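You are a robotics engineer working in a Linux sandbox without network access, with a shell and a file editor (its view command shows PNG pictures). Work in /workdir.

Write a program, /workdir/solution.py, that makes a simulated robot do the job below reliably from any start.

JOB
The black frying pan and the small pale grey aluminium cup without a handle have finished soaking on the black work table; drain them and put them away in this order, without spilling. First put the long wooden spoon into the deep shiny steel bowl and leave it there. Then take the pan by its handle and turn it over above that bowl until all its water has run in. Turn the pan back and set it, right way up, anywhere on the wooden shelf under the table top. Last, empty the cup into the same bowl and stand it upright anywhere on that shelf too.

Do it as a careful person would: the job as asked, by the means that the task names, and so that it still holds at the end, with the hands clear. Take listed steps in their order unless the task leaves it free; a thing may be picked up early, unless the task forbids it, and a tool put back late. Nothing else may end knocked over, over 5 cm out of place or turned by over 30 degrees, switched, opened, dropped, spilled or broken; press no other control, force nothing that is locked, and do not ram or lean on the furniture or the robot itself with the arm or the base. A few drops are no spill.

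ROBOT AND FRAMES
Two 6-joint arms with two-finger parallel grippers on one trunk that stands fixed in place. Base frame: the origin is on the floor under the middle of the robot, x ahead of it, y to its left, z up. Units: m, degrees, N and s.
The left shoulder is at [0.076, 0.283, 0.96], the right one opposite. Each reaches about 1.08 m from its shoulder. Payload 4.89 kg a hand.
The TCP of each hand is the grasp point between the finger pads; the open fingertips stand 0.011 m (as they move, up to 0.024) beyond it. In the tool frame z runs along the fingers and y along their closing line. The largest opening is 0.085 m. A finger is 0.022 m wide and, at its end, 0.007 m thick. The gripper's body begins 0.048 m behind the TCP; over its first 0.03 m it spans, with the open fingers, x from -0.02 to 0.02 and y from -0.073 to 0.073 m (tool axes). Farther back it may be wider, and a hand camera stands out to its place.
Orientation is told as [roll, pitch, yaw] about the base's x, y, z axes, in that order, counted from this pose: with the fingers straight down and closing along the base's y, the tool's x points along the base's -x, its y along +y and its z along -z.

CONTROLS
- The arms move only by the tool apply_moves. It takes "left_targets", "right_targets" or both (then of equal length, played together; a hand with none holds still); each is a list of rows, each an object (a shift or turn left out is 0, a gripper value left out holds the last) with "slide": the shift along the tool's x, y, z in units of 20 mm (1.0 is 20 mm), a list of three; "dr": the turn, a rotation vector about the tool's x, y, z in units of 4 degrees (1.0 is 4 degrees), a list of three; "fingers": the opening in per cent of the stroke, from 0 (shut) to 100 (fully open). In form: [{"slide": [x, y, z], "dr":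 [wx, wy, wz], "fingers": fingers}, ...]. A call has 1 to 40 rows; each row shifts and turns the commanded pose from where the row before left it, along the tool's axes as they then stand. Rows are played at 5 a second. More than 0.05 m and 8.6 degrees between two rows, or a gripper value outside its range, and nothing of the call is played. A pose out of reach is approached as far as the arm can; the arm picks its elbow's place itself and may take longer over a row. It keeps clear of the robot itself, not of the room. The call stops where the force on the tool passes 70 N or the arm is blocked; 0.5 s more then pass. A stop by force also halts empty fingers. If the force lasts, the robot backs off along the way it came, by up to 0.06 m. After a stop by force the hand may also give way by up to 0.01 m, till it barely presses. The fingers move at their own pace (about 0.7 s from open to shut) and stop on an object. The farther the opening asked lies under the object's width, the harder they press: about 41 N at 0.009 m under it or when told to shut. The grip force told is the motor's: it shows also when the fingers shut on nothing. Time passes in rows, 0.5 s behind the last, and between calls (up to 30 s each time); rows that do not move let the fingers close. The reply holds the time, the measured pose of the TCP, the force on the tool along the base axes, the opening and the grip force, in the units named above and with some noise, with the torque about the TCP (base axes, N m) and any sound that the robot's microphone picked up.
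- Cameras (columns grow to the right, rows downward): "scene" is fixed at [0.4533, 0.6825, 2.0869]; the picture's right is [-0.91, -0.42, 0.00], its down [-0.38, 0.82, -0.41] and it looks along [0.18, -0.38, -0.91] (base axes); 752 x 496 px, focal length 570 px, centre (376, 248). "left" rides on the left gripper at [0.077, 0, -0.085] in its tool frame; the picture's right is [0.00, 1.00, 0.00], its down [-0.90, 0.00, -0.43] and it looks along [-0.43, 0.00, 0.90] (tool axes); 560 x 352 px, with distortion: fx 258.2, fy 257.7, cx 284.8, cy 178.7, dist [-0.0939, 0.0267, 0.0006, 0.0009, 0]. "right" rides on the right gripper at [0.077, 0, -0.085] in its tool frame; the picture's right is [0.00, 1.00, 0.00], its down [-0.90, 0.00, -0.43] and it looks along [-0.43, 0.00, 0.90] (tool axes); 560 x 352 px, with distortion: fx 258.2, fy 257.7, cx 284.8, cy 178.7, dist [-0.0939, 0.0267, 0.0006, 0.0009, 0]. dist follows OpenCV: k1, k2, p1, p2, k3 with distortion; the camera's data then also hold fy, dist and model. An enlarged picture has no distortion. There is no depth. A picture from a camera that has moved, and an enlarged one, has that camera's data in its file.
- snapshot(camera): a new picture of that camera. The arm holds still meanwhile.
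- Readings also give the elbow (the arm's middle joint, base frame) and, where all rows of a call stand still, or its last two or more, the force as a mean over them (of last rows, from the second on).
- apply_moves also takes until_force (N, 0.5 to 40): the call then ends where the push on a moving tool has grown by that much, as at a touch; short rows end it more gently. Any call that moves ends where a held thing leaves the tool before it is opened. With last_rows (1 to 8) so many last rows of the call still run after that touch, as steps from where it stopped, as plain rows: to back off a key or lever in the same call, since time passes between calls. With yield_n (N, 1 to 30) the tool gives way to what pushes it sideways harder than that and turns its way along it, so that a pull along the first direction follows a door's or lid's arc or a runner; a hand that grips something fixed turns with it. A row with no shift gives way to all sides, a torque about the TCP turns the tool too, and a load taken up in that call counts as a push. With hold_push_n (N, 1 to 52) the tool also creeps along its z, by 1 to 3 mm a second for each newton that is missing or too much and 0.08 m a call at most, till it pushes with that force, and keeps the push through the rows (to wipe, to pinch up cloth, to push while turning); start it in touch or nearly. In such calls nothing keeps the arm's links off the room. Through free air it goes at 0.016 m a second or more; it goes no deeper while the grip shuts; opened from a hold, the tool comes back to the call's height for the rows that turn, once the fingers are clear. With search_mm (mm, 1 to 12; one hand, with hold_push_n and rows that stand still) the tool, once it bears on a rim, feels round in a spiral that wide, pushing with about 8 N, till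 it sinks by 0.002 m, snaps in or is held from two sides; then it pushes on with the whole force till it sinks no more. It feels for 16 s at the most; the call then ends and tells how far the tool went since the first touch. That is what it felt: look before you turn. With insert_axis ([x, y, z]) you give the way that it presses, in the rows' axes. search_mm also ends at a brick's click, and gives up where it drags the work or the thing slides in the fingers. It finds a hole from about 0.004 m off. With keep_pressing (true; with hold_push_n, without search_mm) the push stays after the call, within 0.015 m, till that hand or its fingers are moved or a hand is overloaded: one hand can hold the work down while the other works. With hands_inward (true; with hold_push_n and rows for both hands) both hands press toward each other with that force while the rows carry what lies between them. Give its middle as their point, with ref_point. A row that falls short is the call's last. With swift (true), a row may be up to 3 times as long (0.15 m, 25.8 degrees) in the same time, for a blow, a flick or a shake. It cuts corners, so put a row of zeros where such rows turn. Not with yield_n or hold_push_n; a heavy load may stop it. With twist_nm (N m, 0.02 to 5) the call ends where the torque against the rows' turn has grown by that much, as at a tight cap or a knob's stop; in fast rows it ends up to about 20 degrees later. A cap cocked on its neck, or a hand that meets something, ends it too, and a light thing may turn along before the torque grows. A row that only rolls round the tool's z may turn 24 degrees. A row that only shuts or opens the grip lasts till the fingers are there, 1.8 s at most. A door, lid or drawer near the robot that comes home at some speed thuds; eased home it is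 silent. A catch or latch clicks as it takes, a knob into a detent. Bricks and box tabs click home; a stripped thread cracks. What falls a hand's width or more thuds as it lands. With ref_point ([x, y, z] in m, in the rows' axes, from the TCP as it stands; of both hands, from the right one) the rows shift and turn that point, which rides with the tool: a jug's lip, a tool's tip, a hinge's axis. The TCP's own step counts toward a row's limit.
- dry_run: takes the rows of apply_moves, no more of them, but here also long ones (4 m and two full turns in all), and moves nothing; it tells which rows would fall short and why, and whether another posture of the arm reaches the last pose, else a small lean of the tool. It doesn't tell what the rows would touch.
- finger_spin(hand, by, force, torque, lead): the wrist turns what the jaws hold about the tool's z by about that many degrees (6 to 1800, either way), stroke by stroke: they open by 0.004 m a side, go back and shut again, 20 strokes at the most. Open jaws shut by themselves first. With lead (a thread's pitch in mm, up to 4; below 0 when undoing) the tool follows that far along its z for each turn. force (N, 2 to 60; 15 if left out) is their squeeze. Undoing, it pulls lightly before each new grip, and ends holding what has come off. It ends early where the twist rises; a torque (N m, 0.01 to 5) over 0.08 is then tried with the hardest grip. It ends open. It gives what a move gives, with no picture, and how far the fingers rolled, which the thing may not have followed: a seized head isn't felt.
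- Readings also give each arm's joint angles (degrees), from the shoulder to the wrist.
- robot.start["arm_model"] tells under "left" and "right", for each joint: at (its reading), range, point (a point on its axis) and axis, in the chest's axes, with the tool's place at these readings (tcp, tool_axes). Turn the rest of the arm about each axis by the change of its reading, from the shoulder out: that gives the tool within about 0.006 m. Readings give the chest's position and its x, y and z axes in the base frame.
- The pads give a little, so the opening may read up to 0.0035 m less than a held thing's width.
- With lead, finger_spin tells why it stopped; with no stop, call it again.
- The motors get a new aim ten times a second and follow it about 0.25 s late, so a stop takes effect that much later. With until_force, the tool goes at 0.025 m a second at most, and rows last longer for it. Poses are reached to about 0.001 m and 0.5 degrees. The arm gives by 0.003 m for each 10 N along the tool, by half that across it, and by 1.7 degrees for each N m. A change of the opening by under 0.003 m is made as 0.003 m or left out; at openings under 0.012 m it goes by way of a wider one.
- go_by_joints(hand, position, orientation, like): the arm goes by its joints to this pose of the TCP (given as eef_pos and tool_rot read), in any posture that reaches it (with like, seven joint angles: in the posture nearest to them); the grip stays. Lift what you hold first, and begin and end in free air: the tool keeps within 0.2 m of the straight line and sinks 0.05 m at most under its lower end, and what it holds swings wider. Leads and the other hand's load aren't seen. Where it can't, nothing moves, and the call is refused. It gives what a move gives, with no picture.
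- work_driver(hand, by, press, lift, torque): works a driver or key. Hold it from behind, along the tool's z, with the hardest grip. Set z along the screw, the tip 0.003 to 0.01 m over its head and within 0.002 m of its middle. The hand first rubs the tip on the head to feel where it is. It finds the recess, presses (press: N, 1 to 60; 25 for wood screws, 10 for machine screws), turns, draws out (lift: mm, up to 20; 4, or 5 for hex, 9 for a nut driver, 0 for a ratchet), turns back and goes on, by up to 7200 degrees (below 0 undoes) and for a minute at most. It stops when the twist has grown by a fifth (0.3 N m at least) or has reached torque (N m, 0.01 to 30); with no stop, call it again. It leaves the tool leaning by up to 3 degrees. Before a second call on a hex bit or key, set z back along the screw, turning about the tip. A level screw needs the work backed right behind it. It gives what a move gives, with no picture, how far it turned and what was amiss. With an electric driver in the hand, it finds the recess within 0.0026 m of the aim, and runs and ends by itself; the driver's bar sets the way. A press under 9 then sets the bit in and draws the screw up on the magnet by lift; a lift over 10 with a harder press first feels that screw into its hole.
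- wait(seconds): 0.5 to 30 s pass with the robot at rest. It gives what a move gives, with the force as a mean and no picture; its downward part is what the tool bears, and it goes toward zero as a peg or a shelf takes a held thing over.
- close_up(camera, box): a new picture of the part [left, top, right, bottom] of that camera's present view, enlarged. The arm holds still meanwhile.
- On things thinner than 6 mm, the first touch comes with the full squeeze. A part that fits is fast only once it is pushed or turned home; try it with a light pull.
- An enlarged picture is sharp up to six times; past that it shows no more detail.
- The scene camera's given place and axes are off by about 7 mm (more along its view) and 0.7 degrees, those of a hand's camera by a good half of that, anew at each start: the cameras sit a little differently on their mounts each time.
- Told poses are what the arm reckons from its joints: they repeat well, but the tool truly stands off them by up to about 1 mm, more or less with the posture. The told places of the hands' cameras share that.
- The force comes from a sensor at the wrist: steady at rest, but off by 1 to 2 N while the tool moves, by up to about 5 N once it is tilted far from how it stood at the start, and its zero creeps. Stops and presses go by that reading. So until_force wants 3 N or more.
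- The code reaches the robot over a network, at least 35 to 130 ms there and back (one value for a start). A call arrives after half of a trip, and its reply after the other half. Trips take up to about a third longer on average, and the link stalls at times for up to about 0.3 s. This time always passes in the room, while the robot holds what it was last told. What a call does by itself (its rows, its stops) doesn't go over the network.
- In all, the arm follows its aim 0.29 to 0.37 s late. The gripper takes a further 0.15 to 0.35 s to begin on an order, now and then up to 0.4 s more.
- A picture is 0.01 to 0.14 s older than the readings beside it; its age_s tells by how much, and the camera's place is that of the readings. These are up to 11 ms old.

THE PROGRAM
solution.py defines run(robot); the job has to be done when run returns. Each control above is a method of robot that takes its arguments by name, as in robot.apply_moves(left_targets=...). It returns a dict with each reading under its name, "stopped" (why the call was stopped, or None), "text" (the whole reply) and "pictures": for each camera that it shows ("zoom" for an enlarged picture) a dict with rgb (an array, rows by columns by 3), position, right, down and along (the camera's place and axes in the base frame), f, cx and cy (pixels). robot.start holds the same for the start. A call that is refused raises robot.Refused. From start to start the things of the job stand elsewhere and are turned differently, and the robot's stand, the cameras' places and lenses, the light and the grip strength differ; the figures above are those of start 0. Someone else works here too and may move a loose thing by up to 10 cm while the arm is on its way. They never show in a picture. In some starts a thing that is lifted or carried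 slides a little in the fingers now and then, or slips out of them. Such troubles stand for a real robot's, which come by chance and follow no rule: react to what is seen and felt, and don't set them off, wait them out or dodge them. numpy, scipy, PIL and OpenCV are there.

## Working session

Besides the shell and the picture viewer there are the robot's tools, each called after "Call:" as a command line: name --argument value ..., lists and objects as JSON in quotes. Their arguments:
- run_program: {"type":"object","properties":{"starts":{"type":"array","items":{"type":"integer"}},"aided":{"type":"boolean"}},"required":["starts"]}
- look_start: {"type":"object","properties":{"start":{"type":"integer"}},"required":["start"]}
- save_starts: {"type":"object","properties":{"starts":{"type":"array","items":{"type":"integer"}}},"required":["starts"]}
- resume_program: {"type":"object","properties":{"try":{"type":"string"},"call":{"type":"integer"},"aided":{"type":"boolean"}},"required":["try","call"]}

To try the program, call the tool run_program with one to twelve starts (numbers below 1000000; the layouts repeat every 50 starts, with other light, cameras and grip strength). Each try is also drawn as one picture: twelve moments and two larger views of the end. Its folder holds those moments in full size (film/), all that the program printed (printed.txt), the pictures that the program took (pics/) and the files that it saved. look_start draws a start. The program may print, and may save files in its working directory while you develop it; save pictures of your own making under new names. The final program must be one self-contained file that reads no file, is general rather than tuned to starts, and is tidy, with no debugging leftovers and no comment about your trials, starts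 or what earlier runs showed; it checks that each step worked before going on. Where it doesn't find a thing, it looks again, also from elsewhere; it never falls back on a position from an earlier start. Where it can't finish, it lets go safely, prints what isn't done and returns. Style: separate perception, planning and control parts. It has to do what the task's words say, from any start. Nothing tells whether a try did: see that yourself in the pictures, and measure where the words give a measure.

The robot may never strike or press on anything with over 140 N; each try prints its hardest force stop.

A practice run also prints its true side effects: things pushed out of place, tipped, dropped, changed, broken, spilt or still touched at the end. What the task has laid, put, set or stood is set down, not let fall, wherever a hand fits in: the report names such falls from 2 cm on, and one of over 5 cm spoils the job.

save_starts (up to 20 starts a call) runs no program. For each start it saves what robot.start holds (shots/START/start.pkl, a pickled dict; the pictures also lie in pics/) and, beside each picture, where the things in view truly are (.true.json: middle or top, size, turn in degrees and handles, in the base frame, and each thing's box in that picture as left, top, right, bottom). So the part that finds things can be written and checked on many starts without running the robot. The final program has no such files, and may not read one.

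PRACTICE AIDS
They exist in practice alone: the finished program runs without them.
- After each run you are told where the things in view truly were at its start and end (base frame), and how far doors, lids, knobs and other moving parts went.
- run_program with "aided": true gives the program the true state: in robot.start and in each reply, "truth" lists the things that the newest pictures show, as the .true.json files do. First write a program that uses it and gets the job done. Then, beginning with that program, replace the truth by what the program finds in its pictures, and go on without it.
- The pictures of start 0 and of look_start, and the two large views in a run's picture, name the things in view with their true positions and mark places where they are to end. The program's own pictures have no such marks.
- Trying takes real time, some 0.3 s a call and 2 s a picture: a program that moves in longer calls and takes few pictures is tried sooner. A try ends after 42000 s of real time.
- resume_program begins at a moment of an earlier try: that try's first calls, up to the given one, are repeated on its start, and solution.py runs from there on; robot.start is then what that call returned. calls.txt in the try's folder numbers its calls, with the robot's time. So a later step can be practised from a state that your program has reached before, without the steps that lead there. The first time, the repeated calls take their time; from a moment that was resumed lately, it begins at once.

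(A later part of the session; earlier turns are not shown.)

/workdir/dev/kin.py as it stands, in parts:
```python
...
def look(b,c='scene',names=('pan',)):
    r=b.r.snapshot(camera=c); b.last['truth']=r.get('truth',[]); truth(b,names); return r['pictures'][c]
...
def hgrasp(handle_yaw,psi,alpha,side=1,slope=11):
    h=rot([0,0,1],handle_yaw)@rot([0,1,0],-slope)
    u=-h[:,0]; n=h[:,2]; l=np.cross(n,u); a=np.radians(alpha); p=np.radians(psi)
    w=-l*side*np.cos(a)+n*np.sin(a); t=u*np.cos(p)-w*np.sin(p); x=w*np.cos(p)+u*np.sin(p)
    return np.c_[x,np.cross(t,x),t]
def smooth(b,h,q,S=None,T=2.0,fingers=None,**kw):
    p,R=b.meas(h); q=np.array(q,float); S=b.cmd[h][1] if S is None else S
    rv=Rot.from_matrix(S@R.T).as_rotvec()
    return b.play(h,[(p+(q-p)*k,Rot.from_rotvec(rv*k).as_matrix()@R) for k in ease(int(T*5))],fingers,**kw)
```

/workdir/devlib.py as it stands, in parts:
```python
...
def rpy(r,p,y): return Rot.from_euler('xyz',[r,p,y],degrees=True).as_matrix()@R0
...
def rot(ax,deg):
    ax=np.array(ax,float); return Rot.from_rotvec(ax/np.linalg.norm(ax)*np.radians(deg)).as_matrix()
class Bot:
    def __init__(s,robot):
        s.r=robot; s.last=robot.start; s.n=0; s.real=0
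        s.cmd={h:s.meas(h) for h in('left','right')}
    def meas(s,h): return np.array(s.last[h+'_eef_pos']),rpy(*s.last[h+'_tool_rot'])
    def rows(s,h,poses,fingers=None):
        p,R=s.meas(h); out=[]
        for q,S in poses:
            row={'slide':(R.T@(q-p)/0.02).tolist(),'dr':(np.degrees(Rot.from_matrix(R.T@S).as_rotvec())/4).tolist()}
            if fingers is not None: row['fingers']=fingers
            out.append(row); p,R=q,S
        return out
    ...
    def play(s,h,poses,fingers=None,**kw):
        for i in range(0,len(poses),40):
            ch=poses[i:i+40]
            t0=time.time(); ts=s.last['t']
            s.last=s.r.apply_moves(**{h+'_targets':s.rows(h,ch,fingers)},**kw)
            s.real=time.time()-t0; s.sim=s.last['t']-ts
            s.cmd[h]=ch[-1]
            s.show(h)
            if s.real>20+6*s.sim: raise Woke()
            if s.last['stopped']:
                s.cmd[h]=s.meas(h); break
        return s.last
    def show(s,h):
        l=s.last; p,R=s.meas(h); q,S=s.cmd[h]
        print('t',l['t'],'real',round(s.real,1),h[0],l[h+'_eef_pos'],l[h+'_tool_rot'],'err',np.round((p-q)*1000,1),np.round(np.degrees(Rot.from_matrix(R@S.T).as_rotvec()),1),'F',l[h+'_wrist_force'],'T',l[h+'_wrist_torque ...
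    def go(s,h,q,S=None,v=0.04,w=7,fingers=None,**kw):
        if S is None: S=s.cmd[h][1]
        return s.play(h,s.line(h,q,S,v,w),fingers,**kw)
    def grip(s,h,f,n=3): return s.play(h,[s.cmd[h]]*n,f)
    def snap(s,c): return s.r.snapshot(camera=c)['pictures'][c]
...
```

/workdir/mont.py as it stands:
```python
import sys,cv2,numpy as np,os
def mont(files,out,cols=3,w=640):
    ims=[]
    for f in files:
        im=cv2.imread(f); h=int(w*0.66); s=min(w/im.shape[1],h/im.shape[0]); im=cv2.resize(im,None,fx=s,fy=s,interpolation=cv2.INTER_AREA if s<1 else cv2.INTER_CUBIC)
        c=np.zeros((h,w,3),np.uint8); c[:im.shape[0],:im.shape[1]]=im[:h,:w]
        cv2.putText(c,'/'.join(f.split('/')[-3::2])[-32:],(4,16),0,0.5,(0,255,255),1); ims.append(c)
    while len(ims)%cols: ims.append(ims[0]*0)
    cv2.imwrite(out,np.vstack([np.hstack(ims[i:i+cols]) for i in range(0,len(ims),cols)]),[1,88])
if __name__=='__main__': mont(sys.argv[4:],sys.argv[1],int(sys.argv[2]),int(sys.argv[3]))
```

View /workdir/v/a.jpg

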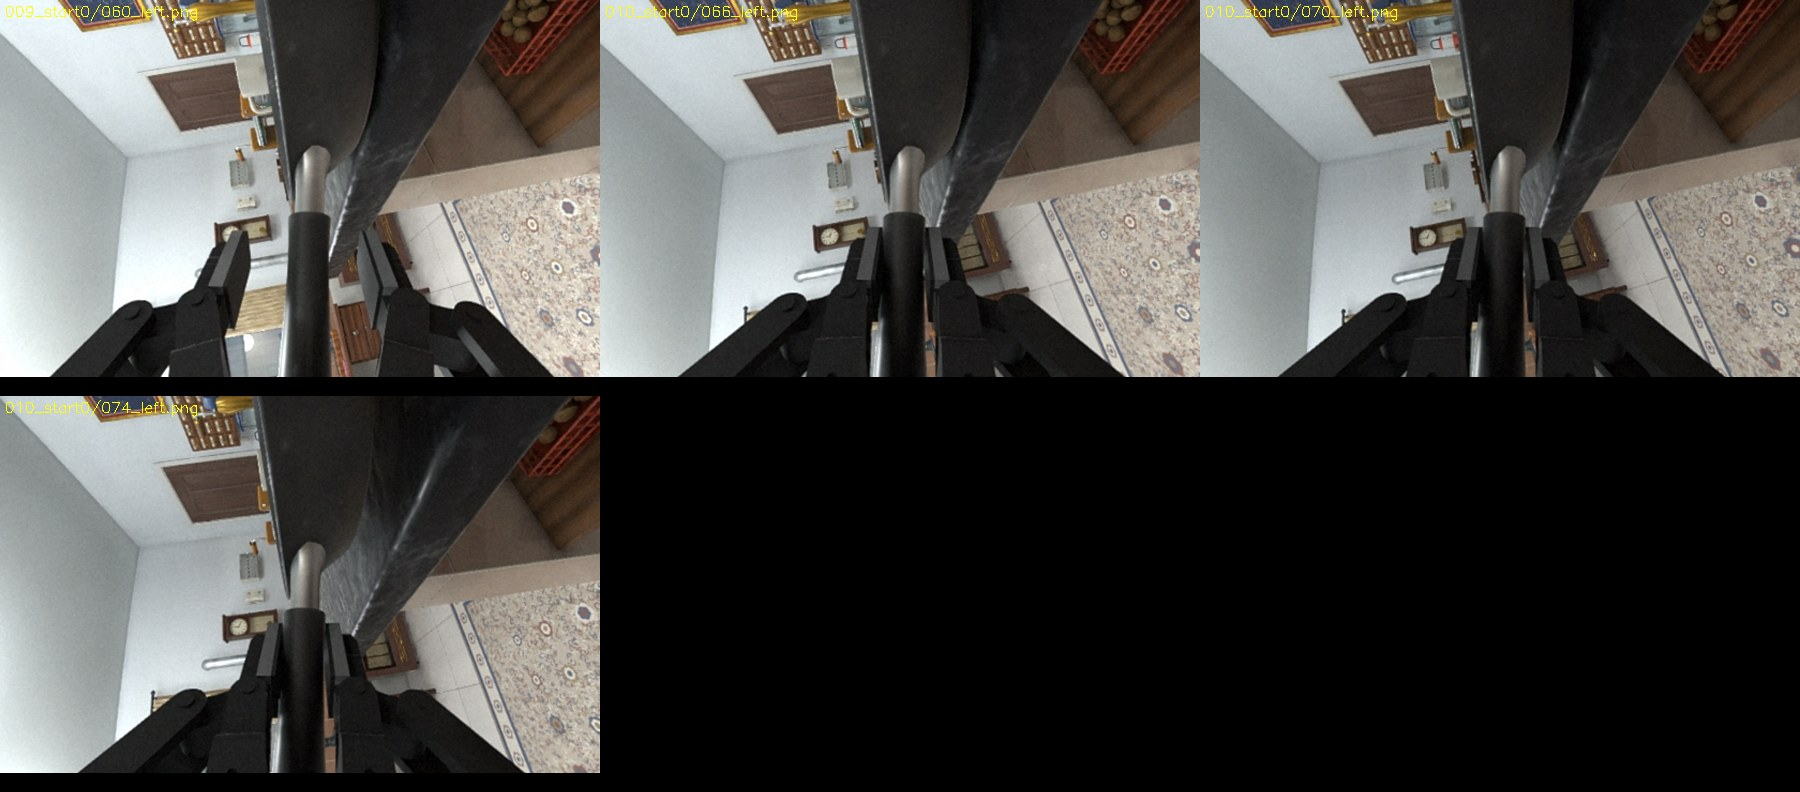

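```bash
cd /workdir; python3 - <<'E'
s=open('dev/lib0.py').read()
s=s.replace("p,R=s.meas(h); out=[]","p,R=s.cmd[h] if s.track else s.meas(h); out=[]").replace("s.real=0","s.real=0; s.track=False; s.quiet=False")
s=s.replace("            s.show(h)\n","            if not s.quiet: s.show(h)\n")
open('dev/lib0.py','w').write(s)
s=open('dev/kin.py').read()
s=s.replace("p,R=b.meas(h); q=np.array(q,float); S=","p,R=b.cmd[h] if b.track else b.meas(h); q=np.array(q,float); S=")
open('dev/kin.py','w').write(s)
E
cat dev/lib0.py dev/kin.py > devlib.py
cat > dev/e8.py <<'E'
def main(robot):
    b=Bot(robot); b.quiet=True
    hy=181; hp=np.array([0.435,0.739,0.992])
    for psi,al,r in((40,0,0.185),(39,-30,0.185),(38,-50,0.185),(36,-90,0.185)):
        d=rot([0,0,1],hy)@[1,0,0]
        g0=hp+(r-0.247)*d+[0,0,(r-0.247)*np.tan(np.radians(11))]
        S=hgrasp(hy,psi,al); g=g0-0.005*S[:,2]; out=S[:,0]*np.cos(np.radians(psi))-S[:,2]*np.sin(np.radians(psi))
        b.track=False
        b.go('left',g+0.05*out,S,fingers=50,v=0.03); smooth(b,'left',g,S,1.6); b.track=True
        T0=np.array(b.last['left_wrist_torque']); F0=np.array(b.last['left_wrist_force'])
        b.grip('left',34,1); b.grip('left',0,1)
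        lat=np.cross([0,0,1],-d); u=-(rot([0,0,1],hy)@rot([0,1,0],-11))[:,0]
        print('psi',psi,'alpha',al,'q',b.last['left_joint angles'])
        def rep(tag,C):
            l=b.last; e=np.degrees(Rot.from_matrix(b.meas('left')[1]@S.T).as_rotvec())
            print('  ',tag,'rot',e.round(1),'F',(l['left_wrist_force']-F0).round(1),'T',(l['left_wrist_torque']-T0).round(2),'op',l['left_opening'],l['stopped'] or '')
        rep('grip',S)
        for a in (2,4,6,8,10,13):
            C=rot(lat,a)@S; smooth(b,'left',g+[0,0,0.002],C,0.8); rep(f'pitch {a}',C)
        look(b,'left')
        smooth(b,'left',g,S,1.6); rep('back',S)
        b.grip('left',50,1); look(b,'left'); b.track=False
        smooth(b,'left',g+0.05*out,S,1.2)
        t=[t for t in b.last.get('truth',[]) if 'pan' in t['name']]
        if t: hp=np.array(t[0]['handles'][0]); hy=t[0]['yaw']
E
cat devlib.py dev/e8.py > solution.py
```

```text
(no output)
```

Call:
resume_program --try "009_start0" --call 42 --aided true

```text
start 0: the program ran to its end; ended at 157 s after 39 calls; force stops 0; side effects: frying pan is still touched; picture: runs/011_start0/film.png
truly, at the start (base frame, m): wooden spoon middle [0.731, 0.5, 0.984], turned -90.0 degrees; deep steel bowl middle [0.679, 0.142, 0.978], turned 111.0 degrees; frying pan middle [0.818, 0.5, 0.971], turned 0.0 degrees; aluminium cup middle [0.671, -0.114, 0.968], turned -49.0 degrees
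truly, at the end (base frame, m): wooden spoon middle [0.679, 0.214, 1.035], turned -90.0 degrees; deep steel bowl middle [0.679, 0.142, 0.978], turned 112.0 degrees; frying pan middle [0.598, 0.741, 0.977], turned 178.0 degrees; aluminium cup middle [0.671, -0.114, 0.968], turned -49.0 degrees; brass pestle middle [0.875, 0.835, 0.998], turned -90.0 degrees; sour cherry middle [0.894, 0.601, 0.942], turned -90.0 degrees; sour cherry middle [0.894, 0.578, 0.942], turned -90.0 degrees; saucer middle [0.905, 0.59, 0.937], turned -90.0 degrees; sour cherry middle [0.917, 0.601, 0.942], turned -90.0 degrees; brass mortar middle [0.94, 0.74, 0.964], turned -90.0 degrees
psi 40 alpha 0 q [-58.3, -0.3, 0.0, 133.1, 33.0, -73.6, -100.6]
   grip rot [-0.2  1.2  0.1] F [ 2.2 -0.1 -1. ] T [-0.07  0.83  0.12] op 0.0193 
   pitch 2 rot [-0.3  1.9  0. ] F [ 1.4  0.7 -5.1] T [ 0.01  0.27 -0.05] op 0.0193 
   pitch 4 rot [-0.2  3.   0.4] F [ 2.5  0.1 -2.8] T [-0.1  -0.34  0.07] op 0.0193 
   pitch 6 rot [-0.2  3.5  0.4] F [ 3.1  0.7 -0.3] T [-0.04 -1.16  0.08] op 0.0193 
   pitch 8 rot [0.  4.2 0.6] F [3.2 0.9 1.8] T [ 0.06 -1.76  0.12] op 0.0196 
   pitch 10 rot [-0.2  6.3  0.6] F [0.7 0.7 3.1] T [ 0.11 -1.9   0.22] op 0.0207 
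   pitch 13 rot [-0.2  8.9  0.5] F [0.8 1.  3.8] T [ 0.17 -2.05  0.3 ] op 0.0224 
    frying pan [0.595, 0.742, 0.975] -179.0 1 [0.927, 1.024] [[0.436, 0.739, 1.0]]
   back rot [-0.2  1.3  0.2] F [ 1.   0.3 -6.1] T [-0.19  0.99  0.03] op 0.0193 
    frying pan [0.596, 0.741, 0.971] -179.0 0 [0.928, 1.014] [[0.436, 0.739, 0.992]]
psi 39 alpha -30 q [-64.0, 7.5, 0.0, 142.8, 70.1, -61.2, -116.4]
   grip rot [0.  0.9 0.4] F [0.9 2.  1.3] T [-0.17  0.69  0.39] op 0.0221 
   pitch 2 rot [0.  1.7 0. ] F [ 2.1  1.4 -3. ] T [-0.15  0.01  0.17] op 0.0221 
   pitch 4 rot [-0.3  2.5  0.1] F [0.2 0.5 0.1] T [-0.27 -0.59 -0.1 ] op 0.0221 
   pitch 6 rot [-0.7  3.2  0. ] F [1.4 0.8 2.3] T [-0.35 -1.33 -0.07] op 0.0221 
   pitch 8 rot [-0.6  4.2 -0.1] F [2.6 1.7 4.6] T [-0.46 -2.   -0.08] op 0.0224 
   pitch 10 rot [-0.9  5.4  0.2] F [4.2 1.6 5.8] T [-0.46 -2.28  0.1 ] op 0.0227 
   pitch 13 rot [-0.6  7.8  0.6] F [2.7 2.3 7. ] T [-0.37 -2.85  0.41] op 0.0241 
    frying pan [0.596, 0.738, 0.976] 179.0 1 [0.926, 1.026] [[0.437, 0.74, 1.001]]
   back rot [-0.5  1.1  0.1] F [ 0.4  1.3 -4.6] T [-0.29  0.62  0.04] op 0.0221 
    frying pan [0.596, 0.738, 0.971] 179.0 0 [0.928, 1.014] [[0.437, 0.742, 0.992]]
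psi 38 alpha -50 q [-70.1, 17.0, 0.0, 144.8, 96.7, -46.7, -120.9]
   grip rot [0.  0.4 0.5] F [0.7 3.4 0.4] T [-0.05  0.22  0.23] op 0.0235 
   pitch 2 rot [0.  1.2 0.3] F [ 2.4  1.8 -2.1] T [ 0.05 -0.19  0.09] op 0.0235 
   pitch 4 rot [0.1 1.8 0.1] F [4.4 1.3 0.1] T [-0.07 -0.99  0.25] op 0.0232 
   pitch 6 rot [-0.   2.5  0.2] F [2.9 2.4 3.1] T [ 0.   -1.85  0.2 ] op 0.0235 
   pitch 8 rot [-0.1  4.6 -0.8] F [ 0.6 -0.3  4.1] T [-0.21 -1.8  -0.35] op 0.0241 
WOKE
```

```bash
cd /workdir; head -24 runs/011_start0/printed.txt
```

```text
psi 40 alpha 0 q [-58.3, -0.3, 0.0, 133.1, 33.0, -73.6, -100.6]
   grip rot [-0.2  1.2  0.1] F [ 2.2 -0.1 -1. ] T [-0.07  0.83  0.12] op 0.0193 
   pitch 2 rot [-0.3  1.9  0. ] F [ 1.4  0.7 -5.1] T [ 0.01  0.27 -0.05] op 0.0193 
   pitch 4 rot [-0.2  3.   0.4] F [ 2.5  0.1 -2.8] T [-0.1  -0.34  0.07] op 0.0193 
   pitch 6 rot [-0.2  3.5  0.4] F [ 3.1  0.7 -0.3] T [-0.04 -1.16  0.08] op 0.0193 
   pitch 8 rot [0.  4.2 0.6] F [3.2 0.9 1.8] T [ 0.06 -1.76  0.12] op 0.0196 
   pitch 10 rot [-0.2  6.3  0.6] F [0.7 0.7 3.1] T [ 0.11 -1.9   0.22] op 0.0207 
   pitch 13 rot [-0.2  8.9  0.5] F [0.8 1.  3.8] T [ 0.17 -2.05  0.3 ] op 0.0224 
    frying pan [0.595, 0.742, 0.975] -179.0 1 [0.927, 1.024] [[0.436, 0.739, 1.0]]
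   back rot [-0.2  1.3  0.2] F [ 1.   0.3 -6.1] T [-0.19  0.99  0.03] op 0.0193 
    frying pan [0.596, 0.741, 0.971] -179.0 0 [0.928, 1.014] [[0.436, 0.739, 0.992]]
psi 39 alpha -30 q [-64.0, 7.5, 0.0, 142.8, 70.1, -61.2, -116.4]
   grip rot [0.  0.9 0.4] F [0.9 2.  1.3] T [-0.17  0.69  0.39] op 0.0221 
   pitch 2 rot [0.  1.7 0. ] F [ 2.1  1.4 -3. ] T [-0.15  0.01  0.17] op 0.0221 
   pitch 4 rot [-0.3  2.5  0.1] F [0.2 0.5 0.1] T [-0.27 -0.59 -0.1 ] op 0.0221 
   pitch 6 rot [-0.7  3.2  0. ] F [1.4 0.8 2.3] T [-0.35 -1.33 -0.07] op 0.0221 
   pitch 8 rot [-0.6  4.2 -0.1] F [2.6 1.7 4.6] T [-0.46 -2.   -0.08] op 0.0224 
   pitch 10 rot [-0.9  5.4  0.2] F [4.2 1.6 5.8] T [-0.46 -2.28  0.1 ] op 0.0227 
   pitch 13 rot [-0.6  7.8  0.6] F [2.7 2.3 7. ] T [-0.37 -2.85  0.41] op 0.0241 
    frying pan [0.596, 0.738, 0.976] 179.0 1 [0.926, 1.026] [[0.437, 0.74, 1.001]]
   back rot [-0.5  1.1  0.1] F [ 0.4  1.3 -4.6] T [-0.29  0.62  0.04] op 0.0221 
    frying pan [0.596, 0.738, 0.971] 179.0 0 [0.928, 1.014] [[0.437, 0.742, 0.992]]
psi 38 alpha -50 q [-70.1, 17.0, 0.0, 144.8, 96.7, -46.7, -120.9]
   grip rot [0.  0.4 0.5] F [0.7 3.4 0.4] T [-0.05  0.22  0.23] op 0.0235 
```

```bash
cd /workdir; cat > dev/e9.py <<'E'
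def main(robot):
    print('T0',time.strftime('%H:%M:%S'))
    b=Bot(robot); b.quiet=True
    T={t['name']:t for t in robot.start['truth']}
    c=np.array(T['aluminium cup']['centre']); bw=np.array(T['deep steel bowl']['centre']); pan=np.array(T['frying pan']['centre'])
    def view(h,target,dist,pitch=0,yaw=0):
        R=rpy(0,pitch,yaw); along=R@[-0.43,0,0.903]
        b.go(h,np.array(target)-dist*along-R@[0.077,0,-0.085],R,v=0.05,w=8); return b.snap(h)
    b.go('right',[0.35,-0.3,1.3],rpy(0,0,0),v=0.05)
    view('left',pan+[-0.05,0,0],0.42,10)
    view('left',(c+bw)/2,0.42,10)
    view('left',c,0.25,0)
    view('left',bw,0.3,5)
    print('T1',time.strftime('%H:%M:%S'))
E
cat devlib.py dev/e9.py > solution.py
```

```text
(no output)
```

Call:
run_program --starts '[33,36,12,32,21,4]' --aided true

```text
start 33: the program crashed; ended at 6 s after 6 calls; force stops 0; side effects: none; picture: runs/012_start33/film.png
truly, at the start (base frame, m): wooden spoon middle [0.731, 0.6, 0.984], turned -90.0 degrees; deep steel bowl middle [0.77, 0.3, 0.978], turned -90.0 degrees; frying pan middle [0.818, 0.6, 0.971], turned 0.0 degrees; aluminium cup middle [0.624, 0.327, 0.968], turned 99.0 degrees
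truly, at the end (base frame, m): wooden spoon middle [0.731, 0.6, 0.984], turned -90.0 degrees; deep steel bowl middle [0.77, 0.3, 0.978], turned -90.0 degrees; frying pan middle [0.818, 0.6, 0.971], turned 0.0 degrees; aluminium cup middle [0.624, 0.327, 0.968], turned 99.0 degrees; sour cherry middle [0.894, 0.678, 0.942], turned -90.0 degrees; cherry stoner plunger middle [1.03, 0.68, 1.071], slid to -0.0 (shut 0.0, open 0.022); sour cherry middle [0.894, 0.701, 0.942], turned -90.0 degrees; sour cherry middle [0.917, 0.678, 0.942], turned -90.0 degrees; saucer middle [0.905, 0.69, 0.937], turned -90.0 degrees; sour cherry middle [0.917, 0.701, 0.942], turned -90.0 degrees
truly, parts that move: cherry stoner plunger slides from 0 (shut) to 22 (open) mm: -0 at the start, -0 to -0 on the way, -0 at the end
T0 16:31:41
Traceback (most recent call last):
  File "solution.py", line 50, in run
    try: main(robot)
         ~~~~^^^^^^^
  File "solution.py", line 121, in main
    view('left',c,0.25,0)
    ~~~~^^^^^^^^^^^^^^^^^
  File "solution.py", line 117, in view
    b.go(h,np.array(target)-dist*along-R@[0.077,0,-0.085],R,v=0.05,w=8); return b.snap(h)
    ~~~~^^^^^^^^^^^^^^^^^^^^^^^^^^^^^^^^^^^^^^^^^^^^^^^^^^^^^^^^^^^^^^^
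  File "solution.py", line 42, in go
    return s.play(h,s.line(h,q,S,v,w),fingers,**kw)
           ~~~~~~^^^^^^^^^^^^^^^^^^^^^^^^^^^^^^^^^^
  File "solution.py", line 29, in play
    s.last=s.r.apply_moves(**{h+'_targets':s.rows(h,ch,fingers)},**kw)
           ~~~~~~~~~~~~~~~^^^^^^^^^^^^^^^^^^^^^^^^^^^^^^^^^^^^^^^^^^^^
Refused: row 1 steps farther than a row can; nothing moved

start 36: the program ran to its end; ended at 12 s after 9 calls; force stops 0; side effects: none; picture: runs/012_start36/film.png
truly, at the start (base frame, m): wooden spoon middle [0.731, 0.5, 0.984], turned -90.0 degrees; deep steel bowl middle [0.643, 0.215, 0.978], turned -96.0 degrees; frying pan middle [0.818, 0.5, 0.971], turned 0.0 degrees; aluminium cup middle [0.809, 0.157, 0.968], turned -164.0 degrees
truly, at the end (base frame, m): wooden spoon middle [0.731, 0.5, 0.984], turned -90.0 degrees; deep steel bowl middle [0.643, 0.215, 0.978], turned -96.0 degrees; frying pan middle [0.818, 0.5, 0.971], turned 0.0 degrees; aluminium cup middle [0.809, 0.157, 0.968], turned -164.0 degrees; tea glass middle [0.88, 0.06, 0.969], turned -90.0 degrees
truly, parts that move: cherry stoner plunger slides from 0 (shut) to 22 (open) mm: -0 at the start, -0 to -0 on the way, -0 at the end; press lever turns from 0 (shut) to 62 (open) degrees: 0 at the start, 0 to 0 on the way, 0 at the end
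T0 16:31:42
T1 16:32:05

start 12: the program crashed; ended at 6 s after 6 calls; force stops 0; side effects: none; picture: runs/012_start12/film.png
truly, at the start (base frame, m): wooden spoon middle [0.731, 0.5, 0.984], turned -90.0 degrees; deep steel bowl middle [0.749, 0.22, 0.978], turned -166.0 degrees; frying pan middle [0.818, 0.5, 0.971], turned 0.0 degrees; aluminium cup middle [0.749, -0.188, 0.968], turned 61.0 degrees
truly, at the end (base frame, m): wooden spoon middle [0.731, 0.5, 0.984], turned -90.0 degrees; deep steel bowl middle [0.749, 0.22, 0.978], turned -166.0 degrees; frying pan middle [0.818, 0.5, 0.971], turned 0.0 degrees; aluminium cup middle [0.749, -0.188, 0.968], turned 61.0 degrees; cherry stoner plunger middle [1.03, 0.58, 1.071], slid to -0.0 (shut 0.0, open 0.022); sour cherry middle [0.893, 0.578, 0.942], turned -90.0 degrees; sour cherry middle [0.893, 0.601, 0.942], turned -90.0 degrees; sour cherry middle [0.916, 0.578, 0.942], turned -90.0 degrees; saucer middle [0.905, 0.59, 0.937], turned -90.0 degrees; sour cherry middle [0.916, 0.601, 0.942], turned -90.0 degrees
truly, parts that move: cherry stoner plunger slides from 0 (shut) to 22 (open) mm: -0 at the start, -0 to -0 on the way, -0 at the end
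T0 16:32:22
Traceback (most recent call last):
  File "solution.py", line 50, in run
    try: main(robot)
         ~~~~^^^^^^^
  File "solution.py", line 121, in main
    view('left',c,0.25,0)
    ~~~~^^^^^^^^^^^^^^^^^
  File "solution.py", line 117, in view
    b.go(h,np.array(target)-dist*along-R@[0.077,0,-0.085],R,v=0.05,w=8); return b.snap(h)
    ~~~~^^^^^^^^^^^^^^^^^^^^^^^^^^^^^^^^^^^^^^^^^^^^^^^^^^^^^^^^^^^^^^^
  File "solution.py", line 42, in go
    return s.play(h,s.line(h,q,S,v,w),fingers,**kw)
           ~~~~~~^^^^^^^^^^^^^^^^^^^^^^^^^^^^^^^^^^
  File "solution.py", line 29, in play
    s.last=s.r.apply_moves(**{h+'_targets':s.rows(h,ch,fingers)},**kw)
           ~~~~~~~~~~~~~~~^^^^^^^^^^^^^^^^^^^^^^^^^^^^^^^^^^^^^^^^^^^^
Refused: row 1 steps farther than a row can; nothing moved

start 32: the program crashed; ended at 7 s after 6 calls; force stops 0; side effects: none; picture: runs/012_start32/film.png
truly, at the start (base frame, m): wooden spoon middle [0.731, 0.7, 0.984], turned -90.0 degrees; deep steel bowl middle [0.79, 0.426, 0.978], turned 76.0 degrees; frying pan middle [0.818, 0.7, 0.971], turned 0.0 degrees; work table shelf top [1.0, 0.79, 0.425], turned -90.0 degrees; aluminium cup middle [0.666, 0.182, 0.968], turned 175.0 degrees
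truly, at the end (base frame, m): wooden spoon middle [0.731, 0.7, 0.984], turned -90.0 degrees; deep steel bowl middle [0.79, 0.426, 0.978], turned 76.0 degrees; frying pan middle [0.818, 0.7, 0.971], turned 0.0 degrees; work table shelf top [1.0, 0.79, 0.425], turned -90.0 degrees; aluminium cup middle [0.666, 0.182, 0.968], turned 175.0 degrees; sour cherry middle [0.894, 0.778, 0.942], turned -90.0 degrees; sour cherry middle [0.894, 0.801, 0.942], turned -90.0 degrees; cherry stoner plunger middle [1.03, 0.78, 1.071], slid to -0.0 (shut 0.0, open 0.022); sour cherry middle [0.917, 0.778, 0.942], turned -90.0 degrees; saucer middle [0.905, 0.79, 0.937], turned -90.0 degrees; sour cherry middle [0.917, 0.801, 0.942], turned -90.0 degrees
truly, parts that move: cherry stoner plunger slides from 0 (shut) to 22 (open) mm: -0 at the start, -0 to -0 on the way, -0 at the end
T0 16:31:42
Traceback (most recent call last):
  File "solution.py", line 50, in run
    try: main(robot)
         ~~~~^^^^^^^
  File "solution.py", line 121, in main
    view('left',c,0.25,0)
    ~~~~^^^^^^^^^^^^^^^^^
  File "solution.py", line 117, in view
    b.go(h,np.array(target)-dist*along-R@[0.077,0,-0.085],R,v=0.05,w=8); return b.snap(h)
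    ~~~~^^^^^^^^^^^^^^^^^^^^^^^^^^^^^^^^^^^^^^^^^^^^^^^^^^^^^^^^^^^^^^^
  File "solution.py", line 42, in go
    return s.play(h,s.line(h,q,S,v,w),fingers,**kw)
           ~~~~~~^^^^^^^^^^^^^^^^^^^^^^^^^^^^^^^^^^
  File "solution.py", line 29, in play
    s.last=s.r.apply_moves(**{h+'_targets':s.rows(h,ch,fingers)},**kw)
           ~~~~~~~~~~~~~~~^^^^^^^^^^^^^^^^^^^^^^^^^^^^^^^^^^^^^^^^^^^^
Refused: row 1 steps farther than a row can; nothing moved

start 21: the program crashed; ended at 7 s after 6 calls; force stops 0; side effects: none; picture: runs/012_start21/film.png
truly, at the start (base frame, m): wooden spoon middle [0.731, 0.5, 0.984], turned -90.0 degrees; deep steel bowl middle [0.672, 0.233, 0.978], turned -10.0 degrees; frying pan middle [0.818, 0.5, 0.971], turned 0.0 degrees; aluminium cup middle [0.629, -0.188, 0.968], turned -2.0 degrees
truly, at the end (base frame, m): wooden spoon middle [0.731, 0.5, 0.984], turned -90.0 degrees; deep steel bowl middle [0.672, 0.233, 0.978], turned -10.0 degrees; frying pan middle [0.818, 0.5, 0.971], turned 0.0 degrees; aluminium cup middle [0.629, -0.188, 0.968], turned -2.0 degrees; tea glass middle [0.88, 0.06, 0.969], turned -90.0 degrees
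truly, parts that move: cherry stoner plunger slides from 0 (shut) to 22 (open) mm: -0 at the start, -0 to -0 on the way, -0 at the end
T0 16:31:42
Traceback (most recent call last):
  File "solution.py", line 50, in run
    try: main(robot)
         ~~~~^^^^^^^
  File "solution.py", line 121, in main
    view('left',c,0.25,0)
    ~~~~^^^^^^^^^^^^^^^^^
  File "solution.py", line 117, in view
    b.go(h,np.array(target)-dist*along-R@[0.077,0,-0.085],R,v=0.05,w=8); return b.snap(h)
    ~~~~^^^^^^^^^^^^^^^^^^^^^^^^^^^^^^^^^^^^^^^^^^^^^^^^^^^^^^^^^^^^^^^
  File "solution.py", line 42, in go
    return s.play(h,s.line(h,q,S,v,w),fingers,**kw)
           ~~~~~~^^^^^^^^^^^^^^^^^^^^^^^^^^^^^^^^^^
  File "solution.py", line 29, in play
    s.last=s.r.apply_moves(**{h+'_targets':s.rows(h,ch,fingers)},**kw)
           ~~~~~~~~~~~~~~~^^^^^^^^^^^^^^^^^^^^^^^^^^^^^^^^^^^^^^^^^^^^
Refused: row 1 steps farther than a row can; nothing moved

start 4: the program crashed; ended at 7 s after 6 calls; force stops 0; side effects: none; picture: runs/012_start4/film.png
truly, at the start (base frame, m): wooden spoon middle [0.731, 0.5, 0.984], turned -90.0 degrees; deep steel bowl middle [0.819, 0.223, 0.978], turned 163.0 degrees; frying pan middle [0.818, 0.5, 0.971], turned 0.0 degrees; aluminium cup middle [0.677, -0.109, 0.968], turned -96.0 degrees
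truly, at the end (base frame, m): wooden spoon middle [0.731, 0.5, 0.984], turned -90.0 degrees; deep steel bowl middle [0.819, 0.223, 0.978], turned 163.0 degrees; frying pan middle [0.818, 0.5, 0.971], turned 0.0 degrees; aluminium cup middle [0.677, -0.109, 0.968], turned -96.0 degrees
truly, parts that move: cherry stoner plunger slides from 0 (shut) to 22 (open) mm: -0 at the start, -0 to -0 on the way, -0 at the end
T0 16:31:42
Traceback (most recent call last):
  File "solution.py", line 50, in run
    try: main(robot)
         ~~~~^^^^^^^
  File "solution.py", line 121, in main
    view('left',c,0.25,0)
    ~~~~^^^^^^^^^^^^^^^^^
  File "solution.py", line 117, in view
    b.go(h,np.array(target)-dist*along-R@[0.077,0,-0.085],R,v=0.05,w=8); return b.snap(h)
    ~~~~^^^^^^^^^^^^^^^^^^^^^^^^^^^^^^^^^^^^^^^^^^^^^^^^^^^^^^^^^^^^^^^
  File "solution.py", line 42, in go
    return s.play(h,s.line(h,q,S,v,w),fingers,**kw)
           ~~~~~~^^^^^^^^^^^^^^^^^^^^^^^^^^^^^^^^^^
  File "solution.py", line 29, in play
    s.last=s.r.apply_moves(**{h+'_targets':s.rows(h,ch,fingers)},**kw)
           ~~~~~~~~~~~~~~~^^^^^^^^^^^^^^^^^^^^^^^^^^^^^^^^^^^^^^^^^^^^
Refused: row 1 steps farther than a row can; nothing moved
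```

```bash
cd /workdir; grep -H "^T" runs/01[2-9]*/printed.txt; python3 mont.py v/a.jpg 4 480 $(ls runs/01[2-7]*/pics/*left.png | grep -v 000_)
```

```text
runs/012_start12/printed.txt:T0 16:32:22
runs/012_start12/printed.txt:Traceback (most recent call last):
runs/012_start21/printed.txt:T0 16:31:42
runs/012_start21/printed.txt:Traceback (most recent call last):
runs/012_start32/printed.txt:T0 16:31:42
runs/012_start32/printed.txt:Traceback (most recent call last):
runs/012_start33/printed.txt:T0 16:31:41
runs/012_start33/printed.txt:Traceback (most recent call last):
runs/012_start36/printed.txt:T0 16:31:42
runs/012_start36/printed.txt:T1 16:32:05
runs/012_start4/printed.txt:T0 16:31:42
runs/012_start4/printed.txt:Traceback (most recent call last):
```

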